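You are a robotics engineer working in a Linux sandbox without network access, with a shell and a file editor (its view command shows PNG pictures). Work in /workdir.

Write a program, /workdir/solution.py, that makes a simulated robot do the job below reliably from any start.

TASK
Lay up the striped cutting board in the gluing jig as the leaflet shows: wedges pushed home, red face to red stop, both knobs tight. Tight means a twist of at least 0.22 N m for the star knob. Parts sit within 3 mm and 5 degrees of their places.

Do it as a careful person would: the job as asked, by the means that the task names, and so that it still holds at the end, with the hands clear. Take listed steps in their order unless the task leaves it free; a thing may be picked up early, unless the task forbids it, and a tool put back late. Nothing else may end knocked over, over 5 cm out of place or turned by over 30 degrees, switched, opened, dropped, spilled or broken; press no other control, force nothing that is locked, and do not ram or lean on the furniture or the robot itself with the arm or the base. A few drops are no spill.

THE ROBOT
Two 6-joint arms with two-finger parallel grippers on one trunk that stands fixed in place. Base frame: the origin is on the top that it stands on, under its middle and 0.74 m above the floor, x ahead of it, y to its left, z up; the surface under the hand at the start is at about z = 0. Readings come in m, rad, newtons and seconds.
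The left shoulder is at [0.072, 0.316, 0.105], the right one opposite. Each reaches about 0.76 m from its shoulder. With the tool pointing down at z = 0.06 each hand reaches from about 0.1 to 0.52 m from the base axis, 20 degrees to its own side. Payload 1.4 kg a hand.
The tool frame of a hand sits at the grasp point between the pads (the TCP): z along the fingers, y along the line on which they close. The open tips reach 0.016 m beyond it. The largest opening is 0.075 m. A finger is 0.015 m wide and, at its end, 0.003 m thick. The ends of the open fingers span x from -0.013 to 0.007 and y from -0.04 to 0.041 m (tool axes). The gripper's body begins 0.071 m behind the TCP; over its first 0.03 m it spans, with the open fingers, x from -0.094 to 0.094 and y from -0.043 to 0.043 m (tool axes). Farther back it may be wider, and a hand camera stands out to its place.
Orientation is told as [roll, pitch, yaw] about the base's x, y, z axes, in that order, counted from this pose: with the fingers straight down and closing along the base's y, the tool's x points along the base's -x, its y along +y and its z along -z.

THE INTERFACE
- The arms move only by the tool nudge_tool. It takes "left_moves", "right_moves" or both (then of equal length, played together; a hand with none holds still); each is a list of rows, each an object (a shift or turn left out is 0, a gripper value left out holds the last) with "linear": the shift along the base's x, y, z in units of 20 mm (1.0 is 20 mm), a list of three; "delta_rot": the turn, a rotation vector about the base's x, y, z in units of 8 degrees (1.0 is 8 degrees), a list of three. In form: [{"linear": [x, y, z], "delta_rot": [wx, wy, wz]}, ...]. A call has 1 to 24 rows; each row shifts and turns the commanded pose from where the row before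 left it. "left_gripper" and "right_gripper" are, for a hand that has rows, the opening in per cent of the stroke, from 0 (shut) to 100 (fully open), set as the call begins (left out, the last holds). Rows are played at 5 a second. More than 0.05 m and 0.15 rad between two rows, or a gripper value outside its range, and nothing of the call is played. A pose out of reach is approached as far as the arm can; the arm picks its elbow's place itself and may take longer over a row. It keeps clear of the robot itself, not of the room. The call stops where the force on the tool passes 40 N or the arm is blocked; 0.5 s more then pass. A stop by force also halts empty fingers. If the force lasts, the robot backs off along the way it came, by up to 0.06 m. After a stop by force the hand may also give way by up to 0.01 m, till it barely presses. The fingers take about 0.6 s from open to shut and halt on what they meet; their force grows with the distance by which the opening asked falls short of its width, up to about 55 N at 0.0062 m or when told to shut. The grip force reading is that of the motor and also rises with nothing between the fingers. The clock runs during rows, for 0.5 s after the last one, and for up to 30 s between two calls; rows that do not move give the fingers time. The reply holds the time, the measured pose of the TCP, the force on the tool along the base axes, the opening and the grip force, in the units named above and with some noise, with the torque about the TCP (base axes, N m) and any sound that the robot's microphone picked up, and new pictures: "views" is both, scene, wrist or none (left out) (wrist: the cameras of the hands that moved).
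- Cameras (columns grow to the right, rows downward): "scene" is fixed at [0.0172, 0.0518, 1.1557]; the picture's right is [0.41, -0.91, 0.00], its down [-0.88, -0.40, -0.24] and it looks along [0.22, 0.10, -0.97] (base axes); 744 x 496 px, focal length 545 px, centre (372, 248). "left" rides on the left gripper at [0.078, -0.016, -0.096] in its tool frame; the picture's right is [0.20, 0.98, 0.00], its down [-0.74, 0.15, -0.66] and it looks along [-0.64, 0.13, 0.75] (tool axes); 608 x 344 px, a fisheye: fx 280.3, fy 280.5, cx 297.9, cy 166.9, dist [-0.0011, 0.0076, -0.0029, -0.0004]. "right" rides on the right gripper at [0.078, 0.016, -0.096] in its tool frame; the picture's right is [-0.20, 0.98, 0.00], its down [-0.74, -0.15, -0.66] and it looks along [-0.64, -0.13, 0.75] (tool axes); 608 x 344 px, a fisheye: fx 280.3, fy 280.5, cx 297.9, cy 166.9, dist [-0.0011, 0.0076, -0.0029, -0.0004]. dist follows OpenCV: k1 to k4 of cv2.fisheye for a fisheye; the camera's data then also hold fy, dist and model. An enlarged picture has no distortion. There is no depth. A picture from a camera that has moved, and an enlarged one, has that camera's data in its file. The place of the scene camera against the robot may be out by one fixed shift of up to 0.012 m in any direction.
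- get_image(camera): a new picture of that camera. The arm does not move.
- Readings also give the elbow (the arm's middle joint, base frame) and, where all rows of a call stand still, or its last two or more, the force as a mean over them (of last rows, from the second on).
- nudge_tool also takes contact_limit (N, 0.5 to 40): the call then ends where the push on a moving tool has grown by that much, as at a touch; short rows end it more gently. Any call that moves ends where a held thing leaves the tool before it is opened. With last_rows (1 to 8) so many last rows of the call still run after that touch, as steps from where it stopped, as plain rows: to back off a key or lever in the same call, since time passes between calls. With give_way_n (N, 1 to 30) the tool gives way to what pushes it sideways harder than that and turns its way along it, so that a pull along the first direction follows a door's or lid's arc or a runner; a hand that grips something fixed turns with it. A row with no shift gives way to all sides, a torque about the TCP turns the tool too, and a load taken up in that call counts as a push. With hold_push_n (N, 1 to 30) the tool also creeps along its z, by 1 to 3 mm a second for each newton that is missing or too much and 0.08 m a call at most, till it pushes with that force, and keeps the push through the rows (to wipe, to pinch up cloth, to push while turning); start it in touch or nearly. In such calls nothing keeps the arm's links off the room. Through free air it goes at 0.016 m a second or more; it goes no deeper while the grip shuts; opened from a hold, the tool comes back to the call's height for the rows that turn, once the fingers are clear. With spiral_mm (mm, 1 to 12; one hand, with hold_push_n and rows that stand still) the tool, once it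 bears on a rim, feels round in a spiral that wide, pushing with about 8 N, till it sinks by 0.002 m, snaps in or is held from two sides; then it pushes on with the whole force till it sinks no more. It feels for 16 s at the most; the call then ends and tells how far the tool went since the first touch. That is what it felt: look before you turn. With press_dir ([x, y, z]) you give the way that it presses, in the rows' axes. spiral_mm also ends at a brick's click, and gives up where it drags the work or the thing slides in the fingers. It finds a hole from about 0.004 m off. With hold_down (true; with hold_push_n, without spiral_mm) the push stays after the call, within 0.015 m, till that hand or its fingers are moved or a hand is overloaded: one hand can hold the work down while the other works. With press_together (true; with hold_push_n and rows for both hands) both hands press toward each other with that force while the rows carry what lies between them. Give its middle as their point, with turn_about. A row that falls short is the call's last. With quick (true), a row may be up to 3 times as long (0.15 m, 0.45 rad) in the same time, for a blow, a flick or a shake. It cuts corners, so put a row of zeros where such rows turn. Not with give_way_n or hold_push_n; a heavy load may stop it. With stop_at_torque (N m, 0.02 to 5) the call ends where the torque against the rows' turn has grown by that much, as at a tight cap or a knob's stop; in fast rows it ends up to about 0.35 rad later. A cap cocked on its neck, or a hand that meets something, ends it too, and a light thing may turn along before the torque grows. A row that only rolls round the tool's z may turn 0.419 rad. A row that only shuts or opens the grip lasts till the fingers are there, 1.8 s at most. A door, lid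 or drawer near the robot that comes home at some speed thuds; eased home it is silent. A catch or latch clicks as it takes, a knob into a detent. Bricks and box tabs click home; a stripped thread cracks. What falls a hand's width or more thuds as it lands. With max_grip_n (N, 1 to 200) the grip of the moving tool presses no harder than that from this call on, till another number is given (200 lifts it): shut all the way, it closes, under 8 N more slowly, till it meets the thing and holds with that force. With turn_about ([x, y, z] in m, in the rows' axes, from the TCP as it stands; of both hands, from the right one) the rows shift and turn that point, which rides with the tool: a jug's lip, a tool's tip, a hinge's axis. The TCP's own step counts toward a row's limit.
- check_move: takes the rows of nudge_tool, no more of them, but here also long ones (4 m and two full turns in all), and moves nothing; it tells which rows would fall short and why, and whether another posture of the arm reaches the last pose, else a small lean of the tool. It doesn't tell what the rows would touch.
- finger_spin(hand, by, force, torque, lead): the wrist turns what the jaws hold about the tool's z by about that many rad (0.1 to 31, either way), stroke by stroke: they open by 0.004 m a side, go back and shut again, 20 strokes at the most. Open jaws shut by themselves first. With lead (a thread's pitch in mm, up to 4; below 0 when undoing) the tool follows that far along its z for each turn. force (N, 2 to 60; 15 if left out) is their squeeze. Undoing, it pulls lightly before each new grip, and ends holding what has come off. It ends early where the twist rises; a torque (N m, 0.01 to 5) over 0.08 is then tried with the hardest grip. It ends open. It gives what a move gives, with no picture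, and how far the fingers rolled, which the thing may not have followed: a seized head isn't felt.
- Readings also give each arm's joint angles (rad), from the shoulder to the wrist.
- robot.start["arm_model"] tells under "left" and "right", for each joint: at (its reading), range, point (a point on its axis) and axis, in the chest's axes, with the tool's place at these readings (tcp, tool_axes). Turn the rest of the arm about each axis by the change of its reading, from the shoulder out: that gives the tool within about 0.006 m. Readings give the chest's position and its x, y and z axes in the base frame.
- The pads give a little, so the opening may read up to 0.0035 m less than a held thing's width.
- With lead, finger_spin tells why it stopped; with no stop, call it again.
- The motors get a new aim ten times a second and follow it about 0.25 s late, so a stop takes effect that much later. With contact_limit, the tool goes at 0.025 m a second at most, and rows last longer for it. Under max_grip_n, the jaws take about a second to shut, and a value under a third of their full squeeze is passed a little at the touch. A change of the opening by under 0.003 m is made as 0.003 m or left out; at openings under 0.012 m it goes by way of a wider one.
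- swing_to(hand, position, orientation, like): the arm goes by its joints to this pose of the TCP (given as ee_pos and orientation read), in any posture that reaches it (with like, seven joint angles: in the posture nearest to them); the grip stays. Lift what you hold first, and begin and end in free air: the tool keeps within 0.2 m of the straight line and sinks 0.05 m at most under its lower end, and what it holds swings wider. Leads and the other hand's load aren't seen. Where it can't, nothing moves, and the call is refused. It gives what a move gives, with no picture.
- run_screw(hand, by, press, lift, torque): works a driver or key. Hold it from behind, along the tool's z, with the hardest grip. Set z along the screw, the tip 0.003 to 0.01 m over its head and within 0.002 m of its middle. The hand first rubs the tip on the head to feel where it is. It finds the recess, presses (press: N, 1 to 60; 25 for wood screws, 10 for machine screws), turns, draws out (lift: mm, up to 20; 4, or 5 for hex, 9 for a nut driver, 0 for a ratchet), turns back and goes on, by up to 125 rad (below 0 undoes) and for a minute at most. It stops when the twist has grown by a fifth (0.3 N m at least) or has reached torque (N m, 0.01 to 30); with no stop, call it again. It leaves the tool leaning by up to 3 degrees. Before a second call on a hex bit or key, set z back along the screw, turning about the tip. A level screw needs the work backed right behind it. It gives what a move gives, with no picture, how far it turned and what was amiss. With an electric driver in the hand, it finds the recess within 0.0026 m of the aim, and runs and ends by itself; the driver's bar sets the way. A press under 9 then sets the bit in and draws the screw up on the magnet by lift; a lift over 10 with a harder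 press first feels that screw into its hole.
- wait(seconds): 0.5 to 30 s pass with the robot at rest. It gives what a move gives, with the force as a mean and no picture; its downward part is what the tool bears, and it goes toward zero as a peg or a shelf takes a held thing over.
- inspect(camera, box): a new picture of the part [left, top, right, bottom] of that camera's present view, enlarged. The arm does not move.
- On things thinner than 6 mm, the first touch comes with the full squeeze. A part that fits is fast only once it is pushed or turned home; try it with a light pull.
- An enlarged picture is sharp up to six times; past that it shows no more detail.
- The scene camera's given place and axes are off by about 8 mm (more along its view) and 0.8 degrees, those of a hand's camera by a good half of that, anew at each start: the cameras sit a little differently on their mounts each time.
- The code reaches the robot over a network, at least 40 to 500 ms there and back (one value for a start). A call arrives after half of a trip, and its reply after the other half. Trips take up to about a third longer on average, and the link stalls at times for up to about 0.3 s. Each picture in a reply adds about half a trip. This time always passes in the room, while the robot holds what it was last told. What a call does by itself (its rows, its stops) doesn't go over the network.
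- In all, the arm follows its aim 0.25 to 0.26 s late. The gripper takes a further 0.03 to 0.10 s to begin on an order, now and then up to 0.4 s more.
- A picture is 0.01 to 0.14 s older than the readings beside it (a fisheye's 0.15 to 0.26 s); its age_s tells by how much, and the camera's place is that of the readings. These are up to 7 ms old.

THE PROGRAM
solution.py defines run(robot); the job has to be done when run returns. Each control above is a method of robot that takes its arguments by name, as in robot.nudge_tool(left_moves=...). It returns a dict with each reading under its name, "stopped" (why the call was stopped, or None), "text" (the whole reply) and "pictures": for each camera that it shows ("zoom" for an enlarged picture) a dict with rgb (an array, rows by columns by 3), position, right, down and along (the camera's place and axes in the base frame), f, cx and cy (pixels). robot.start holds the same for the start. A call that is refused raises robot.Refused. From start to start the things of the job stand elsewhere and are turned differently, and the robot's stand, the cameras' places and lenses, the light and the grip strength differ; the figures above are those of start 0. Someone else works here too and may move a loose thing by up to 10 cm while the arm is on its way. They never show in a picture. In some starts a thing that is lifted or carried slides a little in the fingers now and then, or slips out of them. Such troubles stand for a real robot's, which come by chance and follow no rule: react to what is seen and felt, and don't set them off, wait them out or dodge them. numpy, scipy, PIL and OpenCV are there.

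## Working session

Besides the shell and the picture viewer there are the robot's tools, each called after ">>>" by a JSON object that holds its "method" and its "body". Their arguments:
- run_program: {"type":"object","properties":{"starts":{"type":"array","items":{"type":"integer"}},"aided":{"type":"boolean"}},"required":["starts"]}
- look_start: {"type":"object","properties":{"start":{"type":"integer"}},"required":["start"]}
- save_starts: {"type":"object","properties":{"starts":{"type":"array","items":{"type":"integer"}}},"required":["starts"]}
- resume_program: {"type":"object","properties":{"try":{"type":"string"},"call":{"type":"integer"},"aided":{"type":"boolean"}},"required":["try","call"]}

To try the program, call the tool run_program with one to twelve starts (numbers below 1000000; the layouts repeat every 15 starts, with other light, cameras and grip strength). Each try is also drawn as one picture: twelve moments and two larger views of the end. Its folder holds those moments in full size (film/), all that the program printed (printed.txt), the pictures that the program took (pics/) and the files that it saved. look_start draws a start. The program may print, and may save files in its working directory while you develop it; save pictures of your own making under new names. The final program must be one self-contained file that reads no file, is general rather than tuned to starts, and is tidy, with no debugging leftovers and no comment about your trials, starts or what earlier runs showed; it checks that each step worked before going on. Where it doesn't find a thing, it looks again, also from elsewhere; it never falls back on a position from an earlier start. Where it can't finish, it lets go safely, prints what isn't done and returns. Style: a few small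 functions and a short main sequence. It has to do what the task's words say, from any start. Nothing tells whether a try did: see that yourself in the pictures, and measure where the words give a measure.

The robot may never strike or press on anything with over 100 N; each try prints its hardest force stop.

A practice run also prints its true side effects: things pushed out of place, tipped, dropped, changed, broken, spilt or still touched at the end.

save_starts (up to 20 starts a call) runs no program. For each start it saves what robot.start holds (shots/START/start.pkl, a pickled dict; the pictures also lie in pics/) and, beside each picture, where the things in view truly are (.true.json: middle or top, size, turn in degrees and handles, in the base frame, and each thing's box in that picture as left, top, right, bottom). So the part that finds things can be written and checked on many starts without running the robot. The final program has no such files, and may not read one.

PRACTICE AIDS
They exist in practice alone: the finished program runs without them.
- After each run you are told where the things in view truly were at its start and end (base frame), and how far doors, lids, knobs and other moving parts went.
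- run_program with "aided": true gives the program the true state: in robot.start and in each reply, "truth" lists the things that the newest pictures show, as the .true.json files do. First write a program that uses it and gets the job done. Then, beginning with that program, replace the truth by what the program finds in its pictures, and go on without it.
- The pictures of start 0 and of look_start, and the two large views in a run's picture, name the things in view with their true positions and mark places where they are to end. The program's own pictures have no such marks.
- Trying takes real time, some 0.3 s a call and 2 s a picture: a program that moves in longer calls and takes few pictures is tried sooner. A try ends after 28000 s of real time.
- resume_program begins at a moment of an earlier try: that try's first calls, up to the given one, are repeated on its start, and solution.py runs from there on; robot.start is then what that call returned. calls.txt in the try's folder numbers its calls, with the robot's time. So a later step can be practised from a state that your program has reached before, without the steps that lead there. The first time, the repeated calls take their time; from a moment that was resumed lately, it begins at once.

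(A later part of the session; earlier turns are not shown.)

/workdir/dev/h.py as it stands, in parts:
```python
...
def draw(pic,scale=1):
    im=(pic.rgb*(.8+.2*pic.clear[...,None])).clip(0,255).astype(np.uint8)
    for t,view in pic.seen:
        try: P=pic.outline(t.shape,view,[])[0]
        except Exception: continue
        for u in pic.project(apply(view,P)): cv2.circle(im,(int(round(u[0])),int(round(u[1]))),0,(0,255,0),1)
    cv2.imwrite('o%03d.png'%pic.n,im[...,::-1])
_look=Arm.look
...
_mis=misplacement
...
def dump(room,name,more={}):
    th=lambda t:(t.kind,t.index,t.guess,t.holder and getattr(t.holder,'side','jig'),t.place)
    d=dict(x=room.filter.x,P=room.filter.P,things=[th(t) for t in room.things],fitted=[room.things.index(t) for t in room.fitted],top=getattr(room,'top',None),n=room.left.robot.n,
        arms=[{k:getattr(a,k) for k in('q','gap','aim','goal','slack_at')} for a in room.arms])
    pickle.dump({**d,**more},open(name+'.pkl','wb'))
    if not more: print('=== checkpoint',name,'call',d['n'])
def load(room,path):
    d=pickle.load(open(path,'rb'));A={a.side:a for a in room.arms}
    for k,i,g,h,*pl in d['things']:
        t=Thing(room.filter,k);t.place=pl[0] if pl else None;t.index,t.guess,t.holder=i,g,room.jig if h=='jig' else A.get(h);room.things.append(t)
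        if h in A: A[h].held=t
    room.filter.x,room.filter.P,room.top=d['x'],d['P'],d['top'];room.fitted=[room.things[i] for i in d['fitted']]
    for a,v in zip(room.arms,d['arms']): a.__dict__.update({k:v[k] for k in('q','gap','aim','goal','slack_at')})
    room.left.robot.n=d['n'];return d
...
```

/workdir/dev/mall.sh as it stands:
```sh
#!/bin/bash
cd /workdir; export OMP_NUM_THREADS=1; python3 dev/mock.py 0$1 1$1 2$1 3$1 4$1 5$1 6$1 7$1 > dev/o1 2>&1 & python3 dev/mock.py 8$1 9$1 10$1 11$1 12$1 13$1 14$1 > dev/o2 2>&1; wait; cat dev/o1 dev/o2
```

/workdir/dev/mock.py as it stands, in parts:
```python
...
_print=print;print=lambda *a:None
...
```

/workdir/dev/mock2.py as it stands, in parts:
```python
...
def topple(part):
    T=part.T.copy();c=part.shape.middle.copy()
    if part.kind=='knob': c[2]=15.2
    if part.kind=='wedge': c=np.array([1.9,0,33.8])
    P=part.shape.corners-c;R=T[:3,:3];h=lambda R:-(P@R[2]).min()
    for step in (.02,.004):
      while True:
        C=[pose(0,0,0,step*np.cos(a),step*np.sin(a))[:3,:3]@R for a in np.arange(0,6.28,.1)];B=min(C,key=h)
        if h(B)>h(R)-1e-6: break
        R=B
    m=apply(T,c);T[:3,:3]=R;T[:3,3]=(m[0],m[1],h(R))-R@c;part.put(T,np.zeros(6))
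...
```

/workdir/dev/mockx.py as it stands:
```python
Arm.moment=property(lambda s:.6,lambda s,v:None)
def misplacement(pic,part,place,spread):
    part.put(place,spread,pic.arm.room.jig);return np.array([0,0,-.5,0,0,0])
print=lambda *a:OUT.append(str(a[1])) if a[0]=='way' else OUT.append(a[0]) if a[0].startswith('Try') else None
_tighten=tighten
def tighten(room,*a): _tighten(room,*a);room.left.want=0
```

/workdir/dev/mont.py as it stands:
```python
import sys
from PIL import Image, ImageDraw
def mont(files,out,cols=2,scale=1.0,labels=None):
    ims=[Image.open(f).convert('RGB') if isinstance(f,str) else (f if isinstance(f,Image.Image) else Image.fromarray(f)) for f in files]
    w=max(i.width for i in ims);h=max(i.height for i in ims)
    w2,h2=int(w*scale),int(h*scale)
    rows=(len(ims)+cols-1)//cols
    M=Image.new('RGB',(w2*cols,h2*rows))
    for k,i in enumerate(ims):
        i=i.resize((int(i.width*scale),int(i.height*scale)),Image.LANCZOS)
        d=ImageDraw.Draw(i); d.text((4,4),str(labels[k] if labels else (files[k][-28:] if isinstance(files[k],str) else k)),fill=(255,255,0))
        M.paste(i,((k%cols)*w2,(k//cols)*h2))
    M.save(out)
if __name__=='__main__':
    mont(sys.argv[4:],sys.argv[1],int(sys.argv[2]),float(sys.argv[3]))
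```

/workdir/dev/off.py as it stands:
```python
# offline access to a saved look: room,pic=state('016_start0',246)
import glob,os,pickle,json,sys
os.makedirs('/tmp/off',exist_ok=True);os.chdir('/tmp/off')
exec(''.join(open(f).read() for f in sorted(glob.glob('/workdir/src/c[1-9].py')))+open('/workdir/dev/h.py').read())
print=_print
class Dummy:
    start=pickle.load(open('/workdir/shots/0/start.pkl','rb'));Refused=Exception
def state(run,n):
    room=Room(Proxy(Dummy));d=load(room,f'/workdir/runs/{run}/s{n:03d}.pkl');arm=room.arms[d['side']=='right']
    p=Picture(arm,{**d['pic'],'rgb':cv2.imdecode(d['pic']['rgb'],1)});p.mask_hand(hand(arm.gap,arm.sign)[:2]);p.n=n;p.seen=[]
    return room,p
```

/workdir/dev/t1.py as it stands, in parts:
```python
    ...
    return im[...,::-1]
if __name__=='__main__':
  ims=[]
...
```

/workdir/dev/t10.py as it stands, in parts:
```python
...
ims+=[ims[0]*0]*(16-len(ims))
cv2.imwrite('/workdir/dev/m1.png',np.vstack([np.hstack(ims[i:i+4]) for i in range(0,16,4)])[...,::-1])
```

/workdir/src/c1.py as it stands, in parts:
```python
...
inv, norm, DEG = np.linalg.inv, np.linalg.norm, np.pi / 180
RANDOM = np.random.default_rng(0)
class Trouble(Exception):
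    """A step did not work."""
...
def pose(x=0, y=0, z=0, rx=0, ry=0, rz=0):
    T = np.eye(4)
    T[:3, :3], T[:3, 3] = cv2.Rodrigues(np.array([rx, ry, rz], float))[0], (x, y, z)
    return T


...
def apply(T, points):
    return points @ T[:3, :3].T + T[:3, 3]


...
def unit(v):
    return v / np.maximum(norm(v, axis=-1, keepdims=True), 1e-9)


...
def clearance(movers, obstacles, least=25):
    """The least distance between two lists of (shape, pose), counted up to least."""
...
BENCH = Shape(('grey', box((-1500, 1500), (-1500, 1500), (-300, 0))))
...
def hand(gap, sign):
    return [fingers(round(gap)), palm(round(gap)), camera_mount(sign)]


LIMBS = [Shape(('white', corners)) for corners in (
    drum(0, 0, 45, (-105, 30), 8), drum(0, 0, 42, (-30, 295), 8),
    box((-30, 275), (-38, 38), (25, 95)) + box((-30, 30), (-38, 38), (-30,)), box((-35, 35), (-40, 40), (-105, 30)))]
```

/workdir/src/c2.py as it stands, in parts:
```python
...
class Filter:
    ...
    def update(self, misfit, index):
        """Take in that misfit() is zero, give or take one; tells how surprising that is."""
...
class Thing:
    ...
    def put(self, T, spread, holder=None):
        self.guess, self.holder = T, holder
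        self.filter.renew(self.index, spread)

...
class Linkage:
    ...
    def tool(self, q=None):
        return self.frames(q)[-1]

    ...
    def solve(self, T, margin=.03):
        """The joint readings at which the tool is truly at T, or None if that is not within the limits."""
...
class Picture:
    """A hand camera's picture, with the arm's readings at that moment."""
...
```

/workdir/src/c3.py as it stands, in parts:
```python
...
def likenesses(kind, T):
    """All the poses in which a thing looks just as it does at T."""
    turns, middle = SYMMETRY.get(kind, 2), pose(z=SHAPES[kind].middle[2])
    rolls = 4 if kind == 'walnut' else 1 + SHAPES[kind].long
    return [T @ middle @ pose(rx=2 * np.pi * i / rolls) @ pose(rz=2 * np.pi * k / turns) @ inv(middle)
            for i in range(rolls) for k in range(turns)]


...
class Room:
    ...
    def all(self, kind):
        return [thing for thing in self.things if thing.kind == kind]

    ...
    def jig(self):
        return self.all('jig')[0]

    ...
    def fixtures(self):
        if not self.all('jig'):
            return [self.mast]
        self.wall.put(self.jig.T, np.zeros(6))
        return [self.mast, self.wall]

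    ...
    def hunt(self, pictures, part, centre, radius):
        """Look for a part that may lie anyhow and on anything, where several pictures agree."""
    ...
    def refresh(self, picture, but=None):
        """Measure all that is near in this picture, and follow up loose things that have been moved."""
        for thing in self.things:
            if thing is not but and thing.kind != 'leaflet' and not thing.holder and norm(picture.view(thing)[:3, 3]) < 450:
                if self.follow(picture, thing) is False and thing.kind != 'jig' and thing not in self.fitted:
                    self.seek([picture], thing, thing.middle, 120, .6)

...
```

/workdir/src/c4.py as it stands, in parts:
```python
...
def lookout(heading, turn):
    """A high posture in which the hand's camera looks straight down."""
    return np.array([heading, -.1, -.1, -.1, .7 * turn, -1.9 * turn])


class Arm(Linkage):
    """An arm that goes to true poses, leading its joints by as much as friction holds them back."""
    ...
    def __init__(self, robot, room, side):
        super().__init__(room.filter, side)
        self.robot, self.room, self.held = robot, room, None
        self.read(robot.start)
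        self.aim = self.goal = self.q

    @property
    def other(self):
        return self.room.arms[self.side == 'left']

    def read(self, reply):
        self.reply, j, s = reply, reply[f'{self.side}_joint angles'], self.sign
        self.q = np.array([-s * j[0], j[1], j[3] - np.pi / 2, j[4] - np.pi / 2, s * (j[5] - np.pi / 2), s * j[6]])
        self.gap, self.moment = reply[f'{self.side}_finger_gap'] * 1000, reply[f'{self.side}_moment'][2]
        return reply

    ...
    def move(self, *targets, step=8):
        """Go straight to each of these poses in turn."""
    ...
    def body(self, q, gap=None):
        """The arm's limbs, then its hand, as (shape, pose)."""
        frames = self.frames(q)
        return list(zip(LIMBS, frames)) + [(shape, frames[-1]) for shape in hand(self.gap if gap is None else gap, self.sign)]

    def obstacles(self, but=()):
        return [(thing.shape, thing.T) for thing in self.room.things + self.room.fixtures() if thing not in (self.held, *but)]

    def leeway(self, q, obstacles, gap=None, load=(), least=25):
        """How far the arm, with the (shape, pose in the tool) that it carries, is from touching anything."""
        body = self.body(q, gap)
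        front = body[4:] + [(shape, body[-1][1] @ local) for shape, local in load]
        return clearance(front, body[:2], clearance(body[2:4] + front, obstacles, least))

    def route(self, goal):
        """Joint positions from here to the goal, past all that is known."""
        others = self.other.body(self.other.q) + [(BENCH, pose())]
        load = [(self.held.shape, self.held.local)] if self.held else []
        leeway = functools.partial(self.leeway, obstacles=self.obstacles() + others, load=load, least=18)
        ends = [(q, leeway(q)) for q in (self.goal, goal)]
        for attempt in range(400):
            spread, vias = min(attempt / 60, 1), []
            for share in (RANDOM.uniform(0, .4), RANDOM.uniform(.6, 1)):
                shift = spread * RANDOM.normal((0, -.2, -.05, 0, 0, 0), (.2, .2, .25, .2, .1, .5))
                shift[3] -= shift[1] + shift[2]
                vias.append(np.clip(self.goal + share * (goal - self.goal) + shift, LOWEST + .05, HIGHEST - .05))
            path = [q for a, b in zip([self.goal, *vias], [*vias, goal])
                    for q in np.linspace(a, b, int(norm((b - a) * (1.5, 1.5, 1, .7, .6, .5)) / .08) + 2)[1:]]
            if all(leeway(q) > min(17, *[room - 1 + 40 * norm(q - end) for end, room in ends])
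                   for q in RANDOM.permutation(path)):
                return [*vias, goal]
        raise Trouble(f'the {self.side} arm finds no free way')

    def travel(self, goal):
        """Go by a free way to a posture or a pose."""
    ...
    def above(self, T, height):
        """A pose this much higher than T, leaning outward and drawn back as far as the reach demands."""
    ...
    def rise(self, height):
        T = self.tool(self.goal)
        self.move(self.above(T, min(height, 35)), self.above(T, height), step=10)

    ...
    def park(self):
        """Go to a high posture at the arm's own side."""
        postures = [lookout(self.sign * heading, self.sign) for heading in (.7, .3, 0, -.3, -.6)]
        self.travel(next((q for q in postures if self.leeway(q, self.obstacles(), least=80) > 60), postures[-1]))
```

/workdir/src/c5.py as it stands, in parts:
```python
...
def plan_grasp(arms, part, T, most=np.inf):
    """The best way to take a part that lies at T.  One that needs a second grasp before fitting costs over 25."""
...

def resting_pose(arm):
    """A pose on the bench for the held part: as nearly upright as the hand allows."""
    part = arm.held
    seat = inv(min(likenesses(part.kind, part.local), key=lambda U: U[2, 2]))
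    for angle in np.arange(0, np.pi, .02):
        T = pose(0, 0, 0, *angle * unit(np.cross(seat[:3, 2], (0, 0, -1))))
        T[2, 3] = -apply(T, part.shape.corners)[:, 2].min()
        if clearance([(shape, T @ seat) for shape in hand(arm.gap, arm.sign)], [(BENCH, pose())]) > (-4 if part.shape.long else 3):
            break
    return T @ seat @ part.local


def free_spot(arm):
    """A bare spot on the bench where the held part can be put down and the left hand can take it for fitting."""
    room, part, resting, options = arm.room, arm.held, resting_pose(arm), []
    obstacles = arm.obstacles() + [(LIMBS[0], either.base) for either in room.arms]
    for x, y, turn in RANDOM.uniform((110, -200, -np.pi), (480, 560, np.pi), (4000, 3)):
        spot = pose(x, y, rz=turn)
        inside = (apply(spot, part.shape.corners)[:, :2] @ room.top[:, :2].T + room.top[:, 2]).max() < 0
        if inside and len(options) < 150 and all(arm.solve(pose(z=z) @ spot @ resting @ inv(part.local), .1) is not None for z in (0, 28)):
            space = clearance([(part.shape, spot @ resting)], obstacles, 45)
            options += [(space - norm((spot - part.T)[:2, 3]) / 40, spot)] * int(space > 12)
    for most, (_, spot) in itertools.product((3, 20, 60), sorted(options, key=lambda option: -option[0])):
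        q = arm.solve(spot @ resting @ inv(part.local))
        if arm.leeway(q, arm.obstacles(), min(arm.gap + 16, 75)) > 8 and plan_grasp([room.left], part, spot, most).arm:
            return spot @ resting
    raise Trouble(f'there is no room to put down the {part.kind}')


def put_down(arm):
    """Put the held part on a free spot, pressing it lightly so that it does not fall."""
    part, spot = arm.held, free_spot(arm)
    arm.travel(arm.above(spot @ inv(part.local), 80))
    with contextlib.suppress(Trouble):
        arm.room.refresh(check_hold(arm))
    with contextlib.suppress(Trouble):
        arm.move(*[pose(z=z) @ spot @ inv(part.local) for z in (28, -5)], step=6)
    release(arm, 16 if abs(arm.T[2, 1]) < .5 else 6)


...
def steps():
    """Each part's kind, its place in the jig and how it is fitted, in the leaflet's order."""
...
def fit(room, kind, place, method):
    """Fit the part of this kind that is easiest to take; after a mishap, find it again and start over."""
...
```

```bash
cd /workdir && python3 - <<'E'
def sub(path, a, b, n=1):
    s=open(path).read(); assert s.count(a)>=1,(path,a); open(path,'w').write(s.replace(a,b) if n==0 else s.replace(a,b,n))
c5='src/c5.py'
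sub('src/c4.py','''        T = self.tool(self.goal)
        self.move(self.above(T, min(height, 35)), self.above(T, height), step=10)''','''        targets = [self.above(self.tool(self.goal), z) for z in (min(height, 35), height)]
        self.move(*[T for T in targets if self.solve(T, 0) is not None], step=10)''')
sub(c5,'''        q = arm.solve(spot @ resting @ inv(part.local))
        if arm.leeway(q, arm.obstacles(), min(arm.gap + 16, 75)) > 8 and plan_grasp([room.left], part, spot, most).arm:
''','''        T = spot @ resting @ inv(part.local)
        qs = [arm.solve(U) for U in (T, T @ pose(z=-30), arm.above(T, 80))]
        if (all(q is not None and arm.leeway(q, arm.obstacles(), min(arm.gap + 16, 75)) > 8 for q in qs)
                and plan_grasp([room.left], part, spot, most).arm):
''')
sub('dev/mock2.py',"np.arange(0,6.28,.1)]","np.r_[np.arange(0,6.28,.1),np.arctan2(R[1,0],R[0,0])+np.array([0,np.pi])]]")
E
cat >> dev/mockx.py <<'E'
_fs=free_spot
def free_spot(arm):
    global sorted
    import builtins
    sorted=lambda o,**k:(OUT.append('{%d}'%len(o)) if isinstance(o,list) and o and len(o[0])==2 else 0,builtins.sorted(o,**k))[1]
    try: return _fs(arm)
    finally: sorted=builtins.sorted
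E
export OMP_NUM_THREADS=1; (python3 dev/mock2.py padauk 15) > dev/o1 2>&1 & (python3 dev/mock2.py cherry 15) > dev/o2 2>&1; wait; cat dev/o1 dev/o2 | cut -c1-200
```

```text
0 5s [164. -55.   7.][89][ 0.  1. -0.] paL30(0,0,90) {70} FAIL there is no room to put down the padauk @['put_down:1195', 'free_spot:12', 'free_spot:1190']
1 2s [146. 382.   7.][89][-0. -1. -0.] paL31(25,0,90) {54} [18] [0] paL2 OK
2 4s [188. 441.   7.][89][-0. -1. -0.] paL30(0,0,90) {65} FAIL there is no room to put down the padauk @['put_down:1195', 'free_spot:12', 'free_spot:1190']
3 3s [ 163. -161.    7.][89][-0. -1. -0.] paL31(-25,0,90) {88} [18] [0] paL1 OK
4 2s [ 251. -121.    7.][89][ 0.  1. -0.] paL31(-25,0,90) {51} [18] [0] paL0 OK
5 3s [378. -86.   7.][89][-0. -1.  0.] paL33(-51,-7,89) {150} [13] [0] paL1 OK
6 3s [ 153. -203.    7.][89][0. 1. 0.] paL31(25,0,90) {87} [18] [0] paL19(20,-9,31) OK
7 2s [413. 487.   7.][89][ 0. -1. -0.] paL31(0,0,90) {60} [18] [0] paL1 OK
8 3s [239. -41.   7.][89][-0.  1. -0.] paL31(0,0,90) {109} [18] [0] paL1 OK
9 2s [ 223. -163.    7.][89][ 0. -1.  0.] paR31(0,0,90) {26} [18] [0] paL1 OK
10 5s [177.  63.   7.][89][-0.  1.  0.] paL30(0,0,90) {60} FAIL there is no room to put down the padauk @['put_down:1195', 'free_spot:12', 'free_spot:1190']
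11 3s [243. 491.   7.][89][ 0. -1.  0.] paL30(0,0,90) {34} FAIL there is no room to put down the padauk @['put_down:1195', 'free_spot:12', 'free_spot:1190']
12 2s [ 335. -105.    7.][89][-0.  1.  0.] paL31(0,0,90) {66} FAIL there is no room to put down the padauk @['put_down:1195', 'free_spot:12', 'free_spot:1190']
13 5s [ 218. -182.    7.][89][ 0. -1. -0.] paR31(0,0,90) {21} FAIL there is no room to put down the padauk @['put_down:1195', 'free_spot:12', 'free_spot:1190']
14 3s [301. -79.   7.][89][ 0.  1. -0.] paL30(0,0,90) {40} FAIL there is no room to put down the padauk @['put_down:1195', 'free_spot:12', 'free_spot:1190']
0 19s [148. 471.  14.][89][-0.  1. -0.] chL30(0,0,90) {4} FAIL there is no room to put down the cherry @['put_down:1195', 'free_spot:12', 'free_spot:1190']
1 4s [ 143. -189.   14.][89][-0. -1.  0.] chR32(0,0,90) {1} FAIL there is no room to put down the cherry @['put_down:1195', 'free_spot:12', 'free_spot:1190']
2 2s [ 187. -207.   14.][89][-0.  1.  0.] chR32(0,0,90) {1} FAIL there is no room to put down the cherry @['put_down:1195', 'free_spot:12', 'free_spot:1190']
3 2s [214. -34.  14.][89][0. 1. 0.] chL30(0,0,90) {35} FAIL there is no room to put down the cherry @['put_down:1195', 'free_spot:12', 'free_spot:1190']
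4 13s [182.  28.  14.][89][-0.  1.  0.] chL30(25,0,90) {11} FAIL there is no room to put down the cherry @['put_down:1195', 'free_spot:12', 'free_spot:1190']
5 2s [ 353. -199.   14.][89][-0. -1.  0.] chR31(0,0,90) {7} FAIL there is no room to put down the cherry @['put_down:1195', 'free_spot:12', 'free_spot:1190']
6 3s [144.  -8.  14.][89][ 0. -1. -0.] chL32(50,0,90) {18} FAIL there is no room to put down the cherry @['put_down:1195', 'free_spot:12', 'free_spot:1190']
7 2s [ 355. -170.   14.][89][0. 1. 0.] chR31(0,0,90) {3} FAIL there is no room to put down the cherry @['put_down:1195', 'free_spot:12', 'free_spot:1190']
8 3s [140. 198.  14.][89][ 0. -1.  0.] chL32(50,0,90) {27} FAIL there is no room to put down the cherry @['put_down:1195', 'free_spot:12', 'free_spot:1190']
9 2s [229. 445.  14.][89][ 0. -1.  0.] chL30(0,0,90) {12} FAIL there is no room to put down the cherry @['put_down:1195', 'free_spot:12', 'free_spot:1190']
10 18s [168. 319.  14.][89][-0.  1.  0.] chL31(25,0,90) {5} FAIL there is no room to put down the cherry @['put_down:1195', 'free_spot:12', 'free_spot:1190']
11 5s [140. 394.  14.][89][-0.  1.  0.] chL30(0,0,90) {14} FAIL there is no room to put down the cherry @['put_down:1195', 'free_spot:12', 'free_spot:1190']
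12 5s [380. -12.  14.][89][0. 1. 0.] chL30(0,0,90) {27} FAIL there is no room to put down the cherry @['put_down:1195', 'free_spot:12', 'free_spot:1190']
13 7s [163. 449.  14.][89][ 0. -1. -0.] chL31(-25,0,90) {42} FAIL there is no room to put down the cherry @['put_down:1195', 'free_spot:12', 'free_spot:1190']
14 13s [192. 397.  14.][89][-0. -1. -0.] chL30(0,0,90) {4} FAIL there is no room to put down the cherry @['put_down:1195', 'free_spot:12', 'free_spot:1190']
```

```bash
cd /workdir && python3 - <<'E'
s=open('src/c5.py').read()
a,b=s.index('def resting_pose('),s.index('def put_down(')
s=s[:a]+'''def resting_pose(arm, seat):
    """A pose on the bench for the part that is held in this seat: upright, or as nearly so as the hand allows.
    A long part that is held on its side only needs to be rolled past its tipping point."""
    shape, axis = arm.held.shape, unit(np.cross(seat[:3, 2], (0, 0, -1)))
    on_side = shape.long and abs(seat[2, 1]) > .7
    for angle in np.arange(on_side * (np.arctan2(2 * shape.high[1], shape.high[2]) - 9 * DEG), np.pi, .02):
        T = pose(0, 0, 0, *angle * axis)
        T[2, 3] = -apply(T, shape.corners)[:, 2].min()
        if clearance([(piece, T @ seat) for piece in hand(arm.gap, arm.sign)], [(BENCH, pose())]) > (-4 if on_side else 3):
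            return T @ seat @ arm.held.local


def free_spot(arm):
    """A bare spot on the bench where the held part can be put down, if possible for the left hand to take and fit."""
    room, part, options = arm.room, arm.held, []
    seats = [inv(U) for U in likenesses(part.kind, part.local)]
    rests = [resting_pose(arm, seat) for seat in seats if seat[2, 2] < min(other[2, 2] for other in seats) + .5]
    obstacles = arm.obstacles() + [(LIMBS[0], either.base) for either in room.arms]
    for x, y, turn in RANDOM.uniform((110, -400, -np.pi), (500, 600, np.pi), (20000, 3)):
        spot = pose(x, y, rz=turn)
        T = spot @ rests[RANDOM.integers(len(rests))]
        if len(options) < 300 and (room.top @ (x, y, 1)).max() < -30 and arm.solve(T @ inv(part.local), .1) is not None:
            space = clearance([(part.shape, T)], obstacles, 45)
            options += [(space - norm((T - part.T)[:2, 3]) / 40, spot, T)] * int(space > 12)
    has_room = lambda q: q is not None and arm.leeway(q, arm.obstacles(), arm.gap + 10) > 7
    for most, (_, spot, T) in itertools.product((3, 20, 60), sorted(options, key=lambda option: -option[0])):
        tool = T @ inv(part.local)
        if (all(has_room(arm.solve(U)) for U in (tool, tool @ pose(z=-30), pose(z=28) @ tool)) and has_room(arm.solve(arm.above(tool, 80)))
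                and plan_grasp(room.arms, part, spot, most).arm):
            return T
    raise Trouble(f'there is no room to put down the {part.kind}')


'''+s[b:]
open('src/c5.py','w').write(s)
E
sed -i 's/len(o\[0\])==2/len(o[0])==3/' dev/mockx.py
export OMP_NUM_THREADS=1; (python3 dev/mock2.py padauk 15;python3 dev/mock2.py maple 15) > dev/o1 2>&1 & (python3 dev/mock2.py cherry 15) > dev/o2 2>&1; wait; cat dev/o1 dev/o2 | cut -c1-150
```

```text
0 6s [164. -55.   7.][89][ 0.  1. -0.] paL30(0,0,90) {300} [18] [0] paL0 OK
1 2s [146. 382.   7.][89][-0. -1. -0.] paL31(25,0,90) {300} [18] [0] paL0 OK
2 4s [188. 441.   7.][89][-0. -1. -0.] paL30(0,0,90) {300} [18] [0] paL0 OK
3 4s [ 163. -161.    7.][89][-0. -1. -0.] paL31(-25,0,90) {300} [18] [0] paL1 OK
4 3s [ 251. -121.    7.][89][ 0.  1. -0.] paL31(-25,0,90) {300} [18] [0] paL0 OK
5 3s [378. -86.   7.][89][-0. -1.  0.] paL33(-51,-7,89) {300} [16] [0] paL2 OK
6 4s [ 153. -203.    7.][89][0. 1. 0.] paL31(25,0,90) {300} [18] [0] paL0 OK
7 4s [413. 487.   7.][89][ 0. -1. -0.] paL31(0,0,90) {300} [18] [0] paL1 OK
8 4s [239. -41.   7.][89][-0.  1. -0.] paL31(0,0,90) {300} [18] [0] paL1 OK
9 5s [ 223. -163.    7.][89][ 0. -1.  0.] paR31(0,0,90) {300} [18] [0] paL1 OK
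10 6s [177.  63.   7.][89][-0.  1.  0.] paL30(0,0,90) {300} [18] [0] paL0 OK
11 4s [243. 491.   7.][89][ 0. -1.  0.] paL30(0,0,90) {300} [18] [0] paL0 OK
12 4s [ 335. -105.    7.][89][-0.  1.  0.] paL31(0,0,90) {300} [18] [0] paL0 OK
13 13s [ 218. -182.    7.][89][ 0. -1. -0.] paR31(0,0,90) {290} [18] [0] paR27(-25,0,0) {300} paL1 OK
14 5s [301. -79.   7.][89][ 0.  1. -0.] paL30(0,0,90) {300} [18] [0] paL0 OK
0 9s [146. 382.   9.][89][-0. -1. -0.] maL31(25,0,90) {249} [21] [0] maL1 OK
1 6s [188. 441.   9.][89][ 0. -1. -0.] maL30(0,0,90) {300} [21] [0] maL0 OK
2 7s [ 163. -161.    9.][89][-0. -1. -0.] maL31(-25,0,90) {147} [21] [0] maL0 OK
3 6s [ 251. -121.    9.][89][ 0.  1. -0.] maL31(-25,0,90) {233} [21] [0] maL2 OK
4 7s [ 153. -203.    9.][89][0. 1. 0.] maL31(25,0,90) {272} [21] [0] maL1 OK
5 8s [298. 478.   9.][89][-0. -1.  0.] maL30(0,0,90) {300} [21] [0] maL0 OK
6 4s [168.  76.   9.][89][-0.  1. -0.] maL31(25,0,90) {300} [21] [0] maL0 OK
7 7s [ 335. -105.    9.][89][-0.  1.  0.] maR33(-50,0,90) {62} FAIL the right arm finds no free way @['put_down:1198', 'travel:909', 'route:900']
8 5s [179. 160.   9.][89][ 0. -1. -0.] maL30(0,0,90) {260} [21] [0] maL0 OK
9 5s [201. 398.   9.][89][-0. -1.  0.] maL30(0,0,90) {259} [21] [0] maL3 OK
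10 16s [174. 380.   9.][89][-0. -1.  0.] maL31(-25,0,90) {179} [21] [0] maL0 OK
11 7s [166. 450.   9.][89][-0. -1.  0.] maL30(0,0,90) {258} [21] [0] maL0 OK
12 12s [298. -56.   9.][89][-0.  1. -0.] maL33(25,0,90) {193} [21] [0] maL0 OK
13 9s [ 143. -194.    9.][89][0. 1. 0.] maL32(-26,-7,89) {300} [21] [0] maL1 OK
14 22s [ 452. -158.    9.][89][ 0. -1. -0.] maR32(0,0,90) {253} [21] [0] maR26(22,0,0) {300} maL1 OK
0 20s [148. 471.  14.][89][-0.  1. -0.] chL30(0,0,90) {80} [34] [0] chL3 OK
1 10s [ 143. -189.   14.][89][-0. -1.  0.] chR32(0,0,90) {44} FAIL the right arm finds no free way @['put_down:1198', 'travel:909', 'route:900']
2 12s [ 187. -207.   14.][89][-0.  1.  0.] chR32(0,0,90) {65} [34] [0] chR26(22,0,0) {300} chL2 OK
3 6s [214. -34.  14.][89][0. 1. 0.] chL30(0,0,90) {159} [34] [0] chL1 OK
4 18s [182.  28.  14.][89][-0.  1.  0.] chL30(25,0,90) {134} [34] [0] chL2 OK
5 5s [ 353. -199.   14.][89][-0. -1.  0.] chR31(0,0,90) {182} [34] [0] chL0 OK
6 7s [144.  -8.  14.][89][ 0. -1. -0.] chL32(50,0,90) {300} [34] [0] chL0 OK
7 11s [ 355. -170.   14.][89][0. 1. 0.] chR31(0,0,90) {53} [34] [0] FAIL the left arm finds no free way @['pick:1129', 'approach:19', 'approach:1101',
8 8s [140. 198.  14.][89][ 0. -1.  0.] chL32(50,0,90) {202} [34] [0] chL0 OK
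9 6s [229. 445.  14.][89][ 0. -1.  0.] chL30(0,0,90) {147} [34] [0] chL0 OK
10 22s [168. 319.  14.][89][-0.  1.  0.] chL31(25,0,90) {105} [34] [0] chL0 OK
11 7s [140. 394.  14.][89][-0.  1.  0.] chL30(0,0,90) {144} [34] [0] chL0 OK
12 7s [380. -12.  14.][89][0. 1. 0.] chL30(0,0,90) {97} [34] [0] chL1 OK
13 9s [163. 449.  14.][89][ 0. -1. -0.] chL31(-25,0,90) {276} [34] [0] chL0 OK
14 17s [192. 397.  14.][89][-0. -1. -0.] chL30(0,0,90) {270} [34] [0] chL0 OK
```

```bash
cd /workdir && cat >> dev/mockx.py <<'E'
_route=Arm.route
def route(s,goal):
    try: return _route(s,goal)
    except Trouble:
        load=[(s.held.shape,s.held.local)] if s.held else []
        O=[(t.kind,[(t.shape,t.T)]) for t in s.room.things+s.room.fixtures() if t is not s.held]+[('other',s.other.body(s.other.q)),('bench',[(BENCH,pose())]),('self',[])]
        _print('ROUTE',s.goal,goal,s.tool(s.goal)[:3,3],s.tool(goal)[:3,3],s.other.q)
        for f in np.linspace(0,1,11):
            q=s.goal+f*(goal-s.goal);_print('   ',round(f,1),[(k,round(l)) for k,o in O for l in [s.leeway(q,o,load=load)] if l<18])
        raise
Arm.route=route
E
export OMP_NUM_THREADS=1; (python3 dev/mock2.py maple 8) > dev/o1 2>&1 & (python3 dev/mock2.py cherry 8) > dev/o2 2>&1; wait; cat dev/o1 dev/o2 | grep -v OK | cut -c1-190
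```

```text
ROUTE [ 0.61  0.23  0.08 -0.31  0.    0.51] [ 0.63  0.19  0.58 -1.02 -1.18  0.26] [ 312.99 -149.58  102.53] [ 376.37 -264.11  102.32] [ 0.7 -0.1 -0.1 -0.1  0.7 -1.9]
    0.0 [('wedge', 17)]
    0.1 [('jig', 18), ('wedge', 4)]
    0.2 [('leaflet', 10), ('wedge', -7)]
    0.3 [('leaflet', -7), ('wedge', -15)]
    0.4 [('leaflet', -13), ('wedge', -5)]
    0.5 [('leaflet', -11), ('wedge', 11)]
    0.6 [('leaflet', -7), ('wedge', 18)]
    0.7 [('leaflet', -3), ('wedge', 17)]
    0.8 [('leaflet', 3)]
    0.9 [('leaflet', 11), ('tub', 18)]
    1.0 [('tub', 11)]
7 9s [ 335. -105.    9.][89][-0.  1.  0.] maR33(-50,0,90) {62} FAIL the right arm finds no free way @['put_down:1198', 'travel:909', 'route:16', 'route:900']
ROUTE [ 1.24 -0.52  0.71 -0.2  -0.    1.35] [ 1.53  1.09 -0.88 -1.26  0.08  1.63] [ 143.38 -188.81  105.03] [120.53 414.25 106.33] [ 0.7 -0.1 -0.1 -0.1  0.7 -1.9]
    0.0 []
    0.1 []
    0.2 []
    0.3 []
    0.4 []
    0.5 []
    0.6 [('other', 7)]
    0.7 [('other', -38)]
    0.8 [('other', -36)]
    0.9 [('other', -37)]
    1.0 [('other', -35)]
1 11s [ 143. -189.   14.][89][-0. -1.  0.] chR32(0,0,90) {44} FAIL the right arm finds no free way @['put_down:1198', 'travel:909', 'route:16', 'route:900']
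ROUTE [ 0.7 -0.1 -0.1 -0.1  0.7 -1.9] [-1.24  0.83 -0.78 -0.55  0.01 -1.57] [190.03 590.49 309.52] [ 286.91 -229.77  116.25] [ 0.6 -0.1 -0.1 -0.1 -0.7  1.9]
    0.0 []
    0.1 []
    0.2 []
    0.3 []
    0.4 []
    0.5 []
    0.6 []
    0.7 []
    0.8 [('leaflet', 9)]
    0.9 [('other', -10)]
    1.0 [('other', -6)]
7 11s [ 355. -170.   14.][89][0. 1. 0.] chR31(0,0,90) {53} [34] [0] FAIL the left arm finds no free way @['pick:1129', 'approach:19', 'approach:1101', 'travel:909', 'route:16', 'route:900']
```

```bash
cd /workdir && python3 - <<'E'
def sub(path, a, b, n=1):
    s=open(path).read(); assert s.count(a)>=1,(path,a); open(path,'w').write(s.replace(a,b) if n==0 else s.replace(a,b,n))
c4='src/c4.py'
sub(c4,"        self.aim = self.goal = self.q\n\n    @property","        self.aim = self.goal = self.parked = self.q\n\n    @property")
sub(c4,'''        return [(thing.shape, thing.T) for thing in self.room.things + self.room.fixtures() if thing not in (self.held, *but)]''','''        things = [thing for thing in self.room.things + self.room.fixtures() if thing not in (self.held, *but)]
        return [(thing.shape, thing.T) for thing in things] + self.other.body(self.other.parked)''')
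sub(c4,'''        self.travel(next((q for q in postures if self.leeway(q, self.obstacles(), least=80) > 60), postures[-1]))''','''        self.parked = next((q for q in postures if self.leeway(q, self.obstacles(), least=80) > 60), postures[-1])
        self.travel(self.parked)''')
sub(c4,"spread, vias = min(attempt / 60, 1), []","spread, vias = min(attempt / 60, 1) * (1 + attempt / 500), []")
sub(c4,"for attempt in range(400):","for attempt in range(600):")
sub('src/c5.py',"    obstacles = arm.obstacles() + [(LIMBS[0], either.base) for either in room.arms]\n","    obstacles = arm.obstacles() + [(LIMBS[0], arm.base)]\n")
sub('dev/h.py',"for a,v in zip(room.arms,d['arms']): a.__dict__.update({k:v[k] for k in('q','gap','aim','goal','slack_at')})","for a,v in zip(room.arms,d['arms']): a.__dict__.update({'parked':lookout(.7*a.sign,a.sign),**v})")
sub('dev/h.py',"for k in('q','gap','aim','goal','slack_at')} for a in room.arms])","for k in('q','gap','aim','goal','slack_at','parked')} for a in room.arms])")
E
export OMP_NUM_THREADS=1; (python3 dev/mock2.py maple 8) > dev/o1 2>&1 & (python3 dev/mock2.py cherry 8) > dev/o2 2>&1; wait; cat dev/o1 dev/o2 | cut -c1-150;  dev/mall.sh | cut -c1-170
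```

```text
0 9s [146. 382.   9.][89][-0. -1. -0.] maL31(25,0,90) {249} [21] [0] maL1 OK
1 5s [188. 441.   9.][89][ 0. -1. -0.] maL30(0,0,90) {300} [21] [0] maL0 OK
2 17s [ 163. -161.    9.][89][-0. -1. -0.] maL31(-25,0,90) {158} [21] [0] maR29(51,9,0) {300} maL3 OK
3 6s [ 251. -121.    9.][89][ 0.  1. -0.] maL31(-25,0,90) {232} [21] [0] maL2 OK
4 7s [ 153. -203.    9.][89][0. 1. 0.] maL31(25,0,90) {271} [21] [0] maL2 OK
5 9s [298. 478.   9.][89][-0. -1.  0.] maL30(0,0,90) {300} [21] [0] maL0 OK
6 6s [168.  76.   9.][89][-0.  1. -0.] maL31(25,0,90) {300} [21] [0] maL0 OK
7 11s [ 335. -105.    9.][89][-0.  1.  0.] maR33(-50,0,90) {55} [21] [0] maL19(22,0,32) OK
0 24s [148. 471.  14.][89][-0.  1. -0.] chL30(0,0,90) {81} [34] [0] chL3 OK
1 15s [ 143. -189.   14.][89][-0. -1.  0.] chR32(0,0,90) {53} [34] [0] chR26(22,0,0) {216} chL1 OK
2 13s [ 187. -207.   14.][89][-0.  1.  0.] chR32(0,0,90) {62} [34] [0] chR26(22,0,0) {300} chL1 OK
3 7s [214. -34.  14.][89][0. 1. 0.] chL30(0,0,90) {136} [34] [0] chL1 OK
4 20s [182.  28.  14.][89][-0.  1.  0.] chL30(25,0,90) {144} [34] [0] chL2 OK
5 6s [ 353. -199.   14.][89][-0. -1.  0.] chR31(0,0,90) {181} [34] [0] chL0 OK
6 8s [144.  -8.  14.][89][ 0. -1. -0.] chL32(50,0,90) {300} [34] [0] chL0 OK
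7 7s [ 355. -170.   14.][89][0. 1. 0.] chR31(0,0,90) {57} FAIL there is no room to put down the cherry @['put_down:1199', 'free_spot:12', 'free_spot:1
0 23s rows 2473 chL0 maL0 waL0 paL0 maL28(-3,-19,0) {300} maL1 chL0 weR27(0,0,0) {300} weL1 weR28(1,0,15) {300} weL0 caL0 knR26(0,0,0) {300} knL3 (0, 60, -60) knR27(0,0,0
1 16s rows 2260 chL0 maL0 waR27(22,0,0) {300} waL0 paL6(22,0,-21) maL0 chL0 weL4(-1,-9,10) weR30(-5,-32,0) {300} weL2 caL6(-58,-9,10) knL0 (0, 60, -60) knR26(0,0,0) {300}
2 11s rows 2156 chL0 maL0 waL2 paL0 maL4(33,9,0) chL2 weL26(1,0,15) {300} weL1 weR28(-1,-9,0) {300} weL1 caR27(0,0,0) {300} caL2 knL0 (0, 60, -60) knL4(-5,-32,0) (0, 60, 
3 16s rows 2301 chL0 maL2 waL0 paL0 maL7(22,0,21) chL0 weL7(-1,-9,21) weL27(1,0,15) {300} weL1 caR27(0,0,0) {300} caL1 knR27(0,0,0) {300} knL3 (0, 60, -60) knR27(0,0,0) {
4 10s rows 2058 chL0 maL4 waL1 paL0 maL21(20,-9,-31) chL0 weR26(0,0,0) {300} weL1 weR29(3,0,31) {300} weL1 caL0 knL0 (0, 60, -60) knL1 (0, 60, -60)
5 10s rows 2113 chL0 maL0 waL0 paL0 maL4(20,-9,-10) chL0 weL1 weR28(1,0,15) {300} weL1 caR26(0,0,0) {300} caL1 knL1 (0, 60, -60) knL13(-5,-31,-10) (0, 60, -60)
6 10s rows 1822 chL0 maL0 waL0 paL2 maL0 chL4(20,-9,-10) weL0 weL28(0,-7,-7) {300} weL1 caL0 knL1 (0, 60, -60) knL4(-5,-32,0) (0, 60, -60)
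7 25s rows 2197 chL5(23,9,-10) maL0 waL0 paL0 maL41(-78,-19,-21) {300} maL1 chL32(-53,-19,-10) {300} chL1 weL27(0,0,0) {300} weL0 weR28(-1,0,15) {300} weL4(-1,-9,-10) caL
8 16s rows 2193 chL0 maL0 waL0 paL0 maL21(20,-9,-31) chL1 weL24(0,0,0) weL26(1,0,15) {300} weL1 caL0 knR27(0,0,0) {300} knL2 (0, 60, -60) knR30(-5,-32,0) {300} knL3 (0, 6
9 14s rows 2272 chL0 maL0 waL2 paL0 maL29(-5,-32,0) {300} maL0 chL0 weL25(0,0,0) {300} weL1 weR26(0,0,0) {300} weL1 caR27(0,0,0) {300} caL1 knL0 (0, 60, -60) knL4(-5,-32,
10 11s rows 2088 chL0 maL0 waL1 paL0 maL1 chL0 weL1 weR26(0,0,0) {300} weL2 caL2 knL0 (0, 60, -60) knR26(0,0,0) {300} knL2 (0, 60, -60)
11 22s rows 2278 chL0 maL0 waL1 paL0 maL41(16,-31,-21) {300} maL0 chL0 weL25(0,0,0) {300} weL1 weR35(0,-40,-40) {300} weL1 caL5(-57,0,10) knL0 (0, 60, -60) knR28(1,9,0) {
12 13s rows 2247 chL0 maL0 waR26(22,0,0) {300} waL2 paL0 maL1 chL0 weR27(0,0,0) {300} weL2 weR29(-3,-19,0) {300} weL2 caL0 knL0 (0, 60, -60) knL0 (0, 60, -60)
13 10s rows 1935 chL0 maL3 waL0 paL0 maL7(22,0,21) chL0 weL7(-1,-9,21) weR26(0,0,0) {300} weL1 caL0 knL0 (0, 60, -60) knL13(-5,-31,10) (0, 60, -60)
14 8s rows 1889 chL0 maL1 waL2 paL0 maL0 chL0 weL0 weR30(0,-17,0) {300} weL1 caL2 knL0 (0, 60, -60) knL4(-5,-32,0) (0, 60, -60)
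```

```bash
cd /workdir && cat > dev/t12.py <<'E'
# replay all strip inspections of the batches with the present vision code
exec(open('/workdir/dev/off.py').read())
import re
print=lambda *a:0;draw=lambda p:0
for run in sorted(glob.glob('/workdir/runs/03[01]*'))[int(sys.argv[1])::2]:
    L=open(run+'/log.txt').read().split('\n');out=[];step=-1;pushed=False
    for i,l in enumerate(L):
        if l.startswith('=== fit'): step+=1
        if l.startswith('> push_strip'): pushed=True
        if l.startswith('> release'): pushed=False
        if l.startswith('> inspect') and step<6:
            n=[int(re.match(r'  #(\d+)',x).group(1)) for x in L[i:i+12] if "'views'" in x]
            if not n: continue
            room,pic=state(run.split('/')[-1],n[0]);kind,place,_=steps()[step]
            part=min((p for p in room.all(kind) if p not in room.fitted),key=lambda p:norm(p.T[:3,3]-(room.jig.T@place)[:3,3]))
            tr=[t for t in pickle.load(open(f'{run}/s{n[0]:03d}.pkl','rb'))['truth'] if kind in t['name']]
            try: m=_mis(pic,part,place if pushed else pose(-10)@place,(1,3,2,.02,.02,.02) if pushed else (3,2.5,2.5,.02,.025,.015));out.append('%s%s#%d %.2f(%.1f,%.1f,%.1f;%.1f)'%(kind[:2],'P'*pushed,n[0],pic.share,*m[:3],norm(m[3:])/DEG))
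            except Trouble: out.append('%s%s#%d FAIL %s'%(kind[:2],'P'*pushed,n[0],pic.share))
    _print(run[-2:],*out)
E
export OMP_NUM_THREADS=1; python3 dev/t12.py 0 > dev/o1 2>&1 & python3 dev/t12.py 1 > dev/o2 2>&1; wait; cat dev/o1 dev/o2 | sort
```

```text
16 ch#79 0.99(-1.4,-0.6,-0.9;0.4) chP#91 0.96(0.0,0.1,0.1;0.2) ma#117 0.98(-0.5,0.2,-0.7;0.3) maP#129 0.91(-0.1,0.3,-0.7;0.2) wa#190 0.91(-0.6,0.4,-1.0;0.5) waP#201 0.99(0.3,-0.2,-0.5;0.2) pa#231 1.00(-0.5,0.7,0.4;0.9) paP#242 0.97(-0.7,-0.1,0.0;0.7)
17 ch#74 1.00(-1.4,-0.1,-0.8;0.4) chP#85 0.98(-0.6,0.1,0.2;0.4) ma#112 0.92(-0.2,0.4,1.1;0.4) maP#123 0.95(-0.4,0.2,0.9;0.5) wa#155 0.99(-1.1,-0.6,-0.4;0.3) waP#166 0.99(-0.6,-0.1,0.2;0.3) pa#194 1.00(-0.3,0.7,0.2;0.5) paP#205 0.96(-0.2,-0.1,-0.2;0.9)
18 ch#76 0.98(-0.8,-0.5,-0.1;0.3) chP#91 0.97(-0.3,-0.1,0.5;0.3) ma#118 0.98(0.6,0.6,-0.8;0.7) maP#130 0.95(0.4,-0.0,-0.7;0.3) wa#157 1.00(-0.3,-1.6,0.1;0.2) waP#168 1.00(-0.1,-0.2,0.2;0.1) pa#195 1.00(-0.1,-1.0,1.1;0.9) paP#206 0.97(-0.6,-0.0,0.1;0.7)
19 ch#76 0.97(-1.4,-2.2,-1.0;0.4) chP#87 0.96(-0.5,0.2,0.8;0.4) ma#115 0.99(-0.8,0.7,-0.7;0.7) maP#126 0.81(-0.3,-0.2,-0.3;0.2) wa#187 0.94(-1.1,-0.1,-0.8;0.5) waP#198 0.99(-0.5,-0.1,-0.1;0.4) pa#226 0.99(0.0,-1.9,1.6;0.6) paP#237 0.95(-0.3,-0.2,1.2;0.6)
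20 ch#74 0.98(-0.3,-0.0,-0.1;0.5) chP#85 0.97(-0.4,-0.1,-0.2;0.4) ma#111 0.86(0.3,-1.1,-0.8;0.6) maP#122 0.95(0.5,-0.1,-0.8;0.7) wa#149 0.97(-0.4,-2.4,-0.0;0.3) waP#160 0.96(-0.1,-0.3,0.3;0.3) pa#188 1.00(-0.1,0.2,0.7;0.8) paP#199 0.99(-0.5,-0.2,0.3;0.8)
21 ch#71 0.99(-1.3,-0.4,-0.8;0.3) chP#82 0.99(-0.5,0.2,0.0;0.3) ma#146 0.95(-0.6,1.0,0.4;0.7) maP#157 0.95(-0.2,0.1,-0.3;0.2)
22 ch#66 1.00(0.5,0.3,-0.4;0.6) chP#83 0.96(0.0,-0.6,0.8;0.5) ma#125 0.98(1.3,2.4,-0.8;1.3) maP#136 0.97(1.5,0.2,-0.2;0.2) wa#165 0.98(0.4,-0.8,0.2;0.4) waP#177 1.00(1.2,-0.2,-0.5;0.3) pa#207 0.89(0.7,-1.1,-0.2;0.4) paP#219 0.99(1.1,-0.2,-0.5;0.3) ma#275 0.98(0.1,0.6,0.1;1.1) maP#287 0.99(0.2,-0.1,-0.2;0.3) ch#334 1.00(0.8,2.5,-1.0;0.5) chP#346 1.00(0.1,-0.3,-0.4;0.4)
23 ch#71 0.99(-0.5,1.1,0.0;0.4) chP#82 0.97(0.4,0.1,-0.1;0.0) ma#108 0.75(0.0,1.8,1.3;0.4) maP#119 0.94(-0.5,0.5,-0.2;0.3) wa#147 0.92(-0.7,0.1,0.0;0.5)
24 ch#75 0.98(-0.4,0.3,0.0;0.4) chP#86 0.95(-0.4,0.0,-0.4;0.3) ma#112 0.92(-0.2,0.7,0.7;0.7) maP#123 0.96(-0.1,-0.0,-0.4;0.2) wa#151 0.94(1.0,0.3,0.0;0.1)
25 ch#74 0.99(0.1,1.2,-0.9;0.8) chP#86 0.96(0.7,-0.1,-0.2;0.3) ma#156 0.80(-0.9,-0.1,0.2;0.3) maP#168 0.95(-0.5,-0.0,0.2;0.2) wa#196 0.96(-0.8,-1.7,0.1;0.6) waP#207 0.98(-0.8,-0.0,-0.5;0.3) pa#239 1.00(-0.8,0.1,-0.0;0.7) paP#250 0.96(-1.0,-0.2,-0.2;0.7)
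26 ch#74 0.97(0.8,2.0,-0.1;0.7) chP#86 0.99(0.5,-0.3,-0.7;0.2) ma#113 0.91(0.6,0.1,-0.9;0.8) maP#124 0.95(0.5,0.0,-0.8;0.5) wa#152 0.96(-0.0,0.2,0.3;0.3) waP#163 0.98(0.3,3.5,-0.8;0.7) pa#191 0.99(-0.2,2.9,0.8;0.6) paP#202 0.93(-0.5,0.0,0.1;0.2) ma#249 0.85(0.5,0.2,-0.7;1.0) maP#260 0.96(0.4,-0.3,-0.7;0.4) ch#288 0.98(1.2,1.3,0.3;0.8) chP#299 1.00(0.6,-0.4,-0.7;0.4)
27 ch#83 0.99(-0.7,0.1,0.1;0.4) chP#94 0.99(-0.5,0.0,0.1;0.2) ma#121 0.95(0.4,-0.8,-0.9;0.6) maP#132 0.96(0.3,0.1,-0.7;0.4) wa#188 0.99(-1.1,0.4,-0.4;0.7)
28 ch#74 0.98(-0.3,0.1,0.5;0.8) chP#85 0.98(-0.1,0.0,0.7;0.2) ma#112 0.77(1.0,0.2,-0.1;0.2) maP#123 0.94(0.7,0.0,-1.0;0.7) wa#150 0.97(0.7,0.9,-0.2;0.3)
29 ch#74 1.00(-0.6,-0.2,-0.0;0.2) chP#85 0.97(-0.2,0.0,0.2;0.2) ma#125 0.77(0.5,0.6,-1.1;1.2) maP#136 0.95(0.5,-0.1,-1.2;0.4) wa#164 1.00(0.6,0.1,-0.3;0.8)
```

```bash
cd /workdir && ls runs/030_start21/s*.pkl | sed 's/.*s\([0-9]*\).pkl/\1/' | tr '\n' ' '; echo; ls runs/031_start26/s*.pkl | sed 's/.*s\([0-9]*\).pkl/\1/' | tail -12| tr '\n' ' '; echo;  ls runs/030_start16/s*.pkl | sed 's/.*s\([0-9]*\).pkl/\1/' | tail -14| tr '\n' ' '; cat > dev/ht.py <<'E'
# offline hunt: ht.py run kind n1 n2 n3 ...
exec(open('/workdir/dev/off.py').read())
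def pics_of(run,ns):
    room,_=state(run,ns[-1]);P=[]
    for n in ns:
        d=pickle.load(open(f'/workdir/runs/{run}/s{n:03d}.pkl','rb'));arm=room.arms[d['side']=='right'];a=d['arms'][d['side']=='right'];arm.q,arm.gap=a['q'],a['gap']
        p=Picture(arm,{**d['pic'],'rgb':cv2.imdecode(d['pic']['rgb'],1)});p.n=n;p.seen=[];p.truth=d['truth'];P.append(p)
    return room,P
if __name__=='__main__':
    print=lambda *a:_print(*a) if 'measure' not in str(a[0]) or '-v' in sys.argv else 0
    run,kind=sys.argv[1:3];room,P=pics_of(run,[int(a) for a in sys.argv[3:] if a[0]!='-'])
    part=min((p for p in room.all(kind) if p not in room.fitted),key=lambda p:norm(p.middle-P[-1].arm.T[:3,3]));part.put(pose(30,20)@part.T,np.zeros(6))
    _print({(tuple(t['centre']),t['yaw'],t['tilt']) for p in P for t in p.truth or [] if kind in t['name']})
    t0=time.process_time()
    for p in P: room.refresh(p,part)
    _print(room.hunt(P,part,part.middle,250),part.middle,part.T[2,:3],time.process_time()-t0)
    cv2.imwrite('/workdir/dev/m1.png',np.vstack([cv2.imread('o%03d.png'%p.n) for p in P]))
E
```

```text
005 008 011 015 018 021 024 027 030 033 037 040 043 049 051 057 062 071 082 086 088 101 103 109 119 121 131 136 146 157 161 166 168 179 181 193 195 
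482 491 637 643 645 653 657 670 672 677 679 681 
144 147 160 162 170 175 190 201 206 208 217 222 231 242 
```

```bash
cd /workdir && export OMP_NUM_THREADS=1; python3 dev/ht.py 031_start26 knob 670 672 679 2>&1 | cut -c1-160; cp dev/m1.png dev/m2.png; python3 dev/ht.py 030_start21 maple 109 119 121 2>&1 | cut -c1-160; python3 dev/mont.py dev/m3.png 2 0.8 dev/m2.png dev/m1.png
```

```text
{((0.431, -0.073, 0.015), 34.0, 52), ((0.247, 0.23, 0.084), -119.0, 0)}
     hunt #670 knob 0.28 [364.88 -41.21  63.57] 157 tilt 84 0.00
     hunt #670 knob 0.47 [222.37   1.56  42.58] -152 tilt 90 0.00
     hunt #670 knob 0.49 [181.9    8.28  87.06] -146 tilt 47 0.00
     hunt #670 knob 0.46 [246.44  -2.08  58.89] 27 tilt 92 0.00
     hunt #670 knob 0.45 [210.51   2.79  45.54] 110 tilt 147 0.00
     hunt #670 knob 0.46 [250.12  -1.17  60.57] -138 tilt 83 0.00
     hunt #670 knob 0.48 [205.31   4.47  96.92] -85 tilt 48 0.00
     hunt #670 knob 0.47 [270.68  -4.98  78.46] -154 tilt 78 0.00
     hunt #670 knob 0.45 [167.24   8.15  78.03] -142 tilt 45 0.00
False [361.46 -23.5   12.01] [-0.  0.  1.] 3.803087741
{((0.375, 0.571, 0.015), -95.0, 0), ((0.216, -0.02, 0.09), -89.0, 0), ((0.319, 0.045, 0.044), -92.0, 3)}
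     hunt #109 maple 0.66 [364.15 593.21  -6.2 ] -94 tilt 4 0.00
     hunt #109 maple 0.64 [367.76 635.54  -4.51] -91 tilt 147 0.00
     hunt #109 maple 0.69 [368.79 646.54  -1.11] 87 tilt 152 0.00
     hunt #109 maple 0.59 [367.82 548.48  49.38] 92 tilt 128 0.00
     hunt #109 maple 0.67 [368.84 632.27   6.22] 88 tilt 155 0.00
     hunt #109 maple 0.65 [365.79 586.3   11.96] 86 tilt 174 0.00
     hunt #109 maple 0.56 [366.35 635.68  25.68] -98 tilt 105 0.00
     hunt #109 maple 0.54 [367.98 658.46  20.86] 91 tilt 74 0.00
     hunt #109 maple 0.54 [364.02 598.13 -21.54] -110 tilt 106 0.00
False [393.86 591.46  15.11] [-0.  0.  1.] 4.405256514
```

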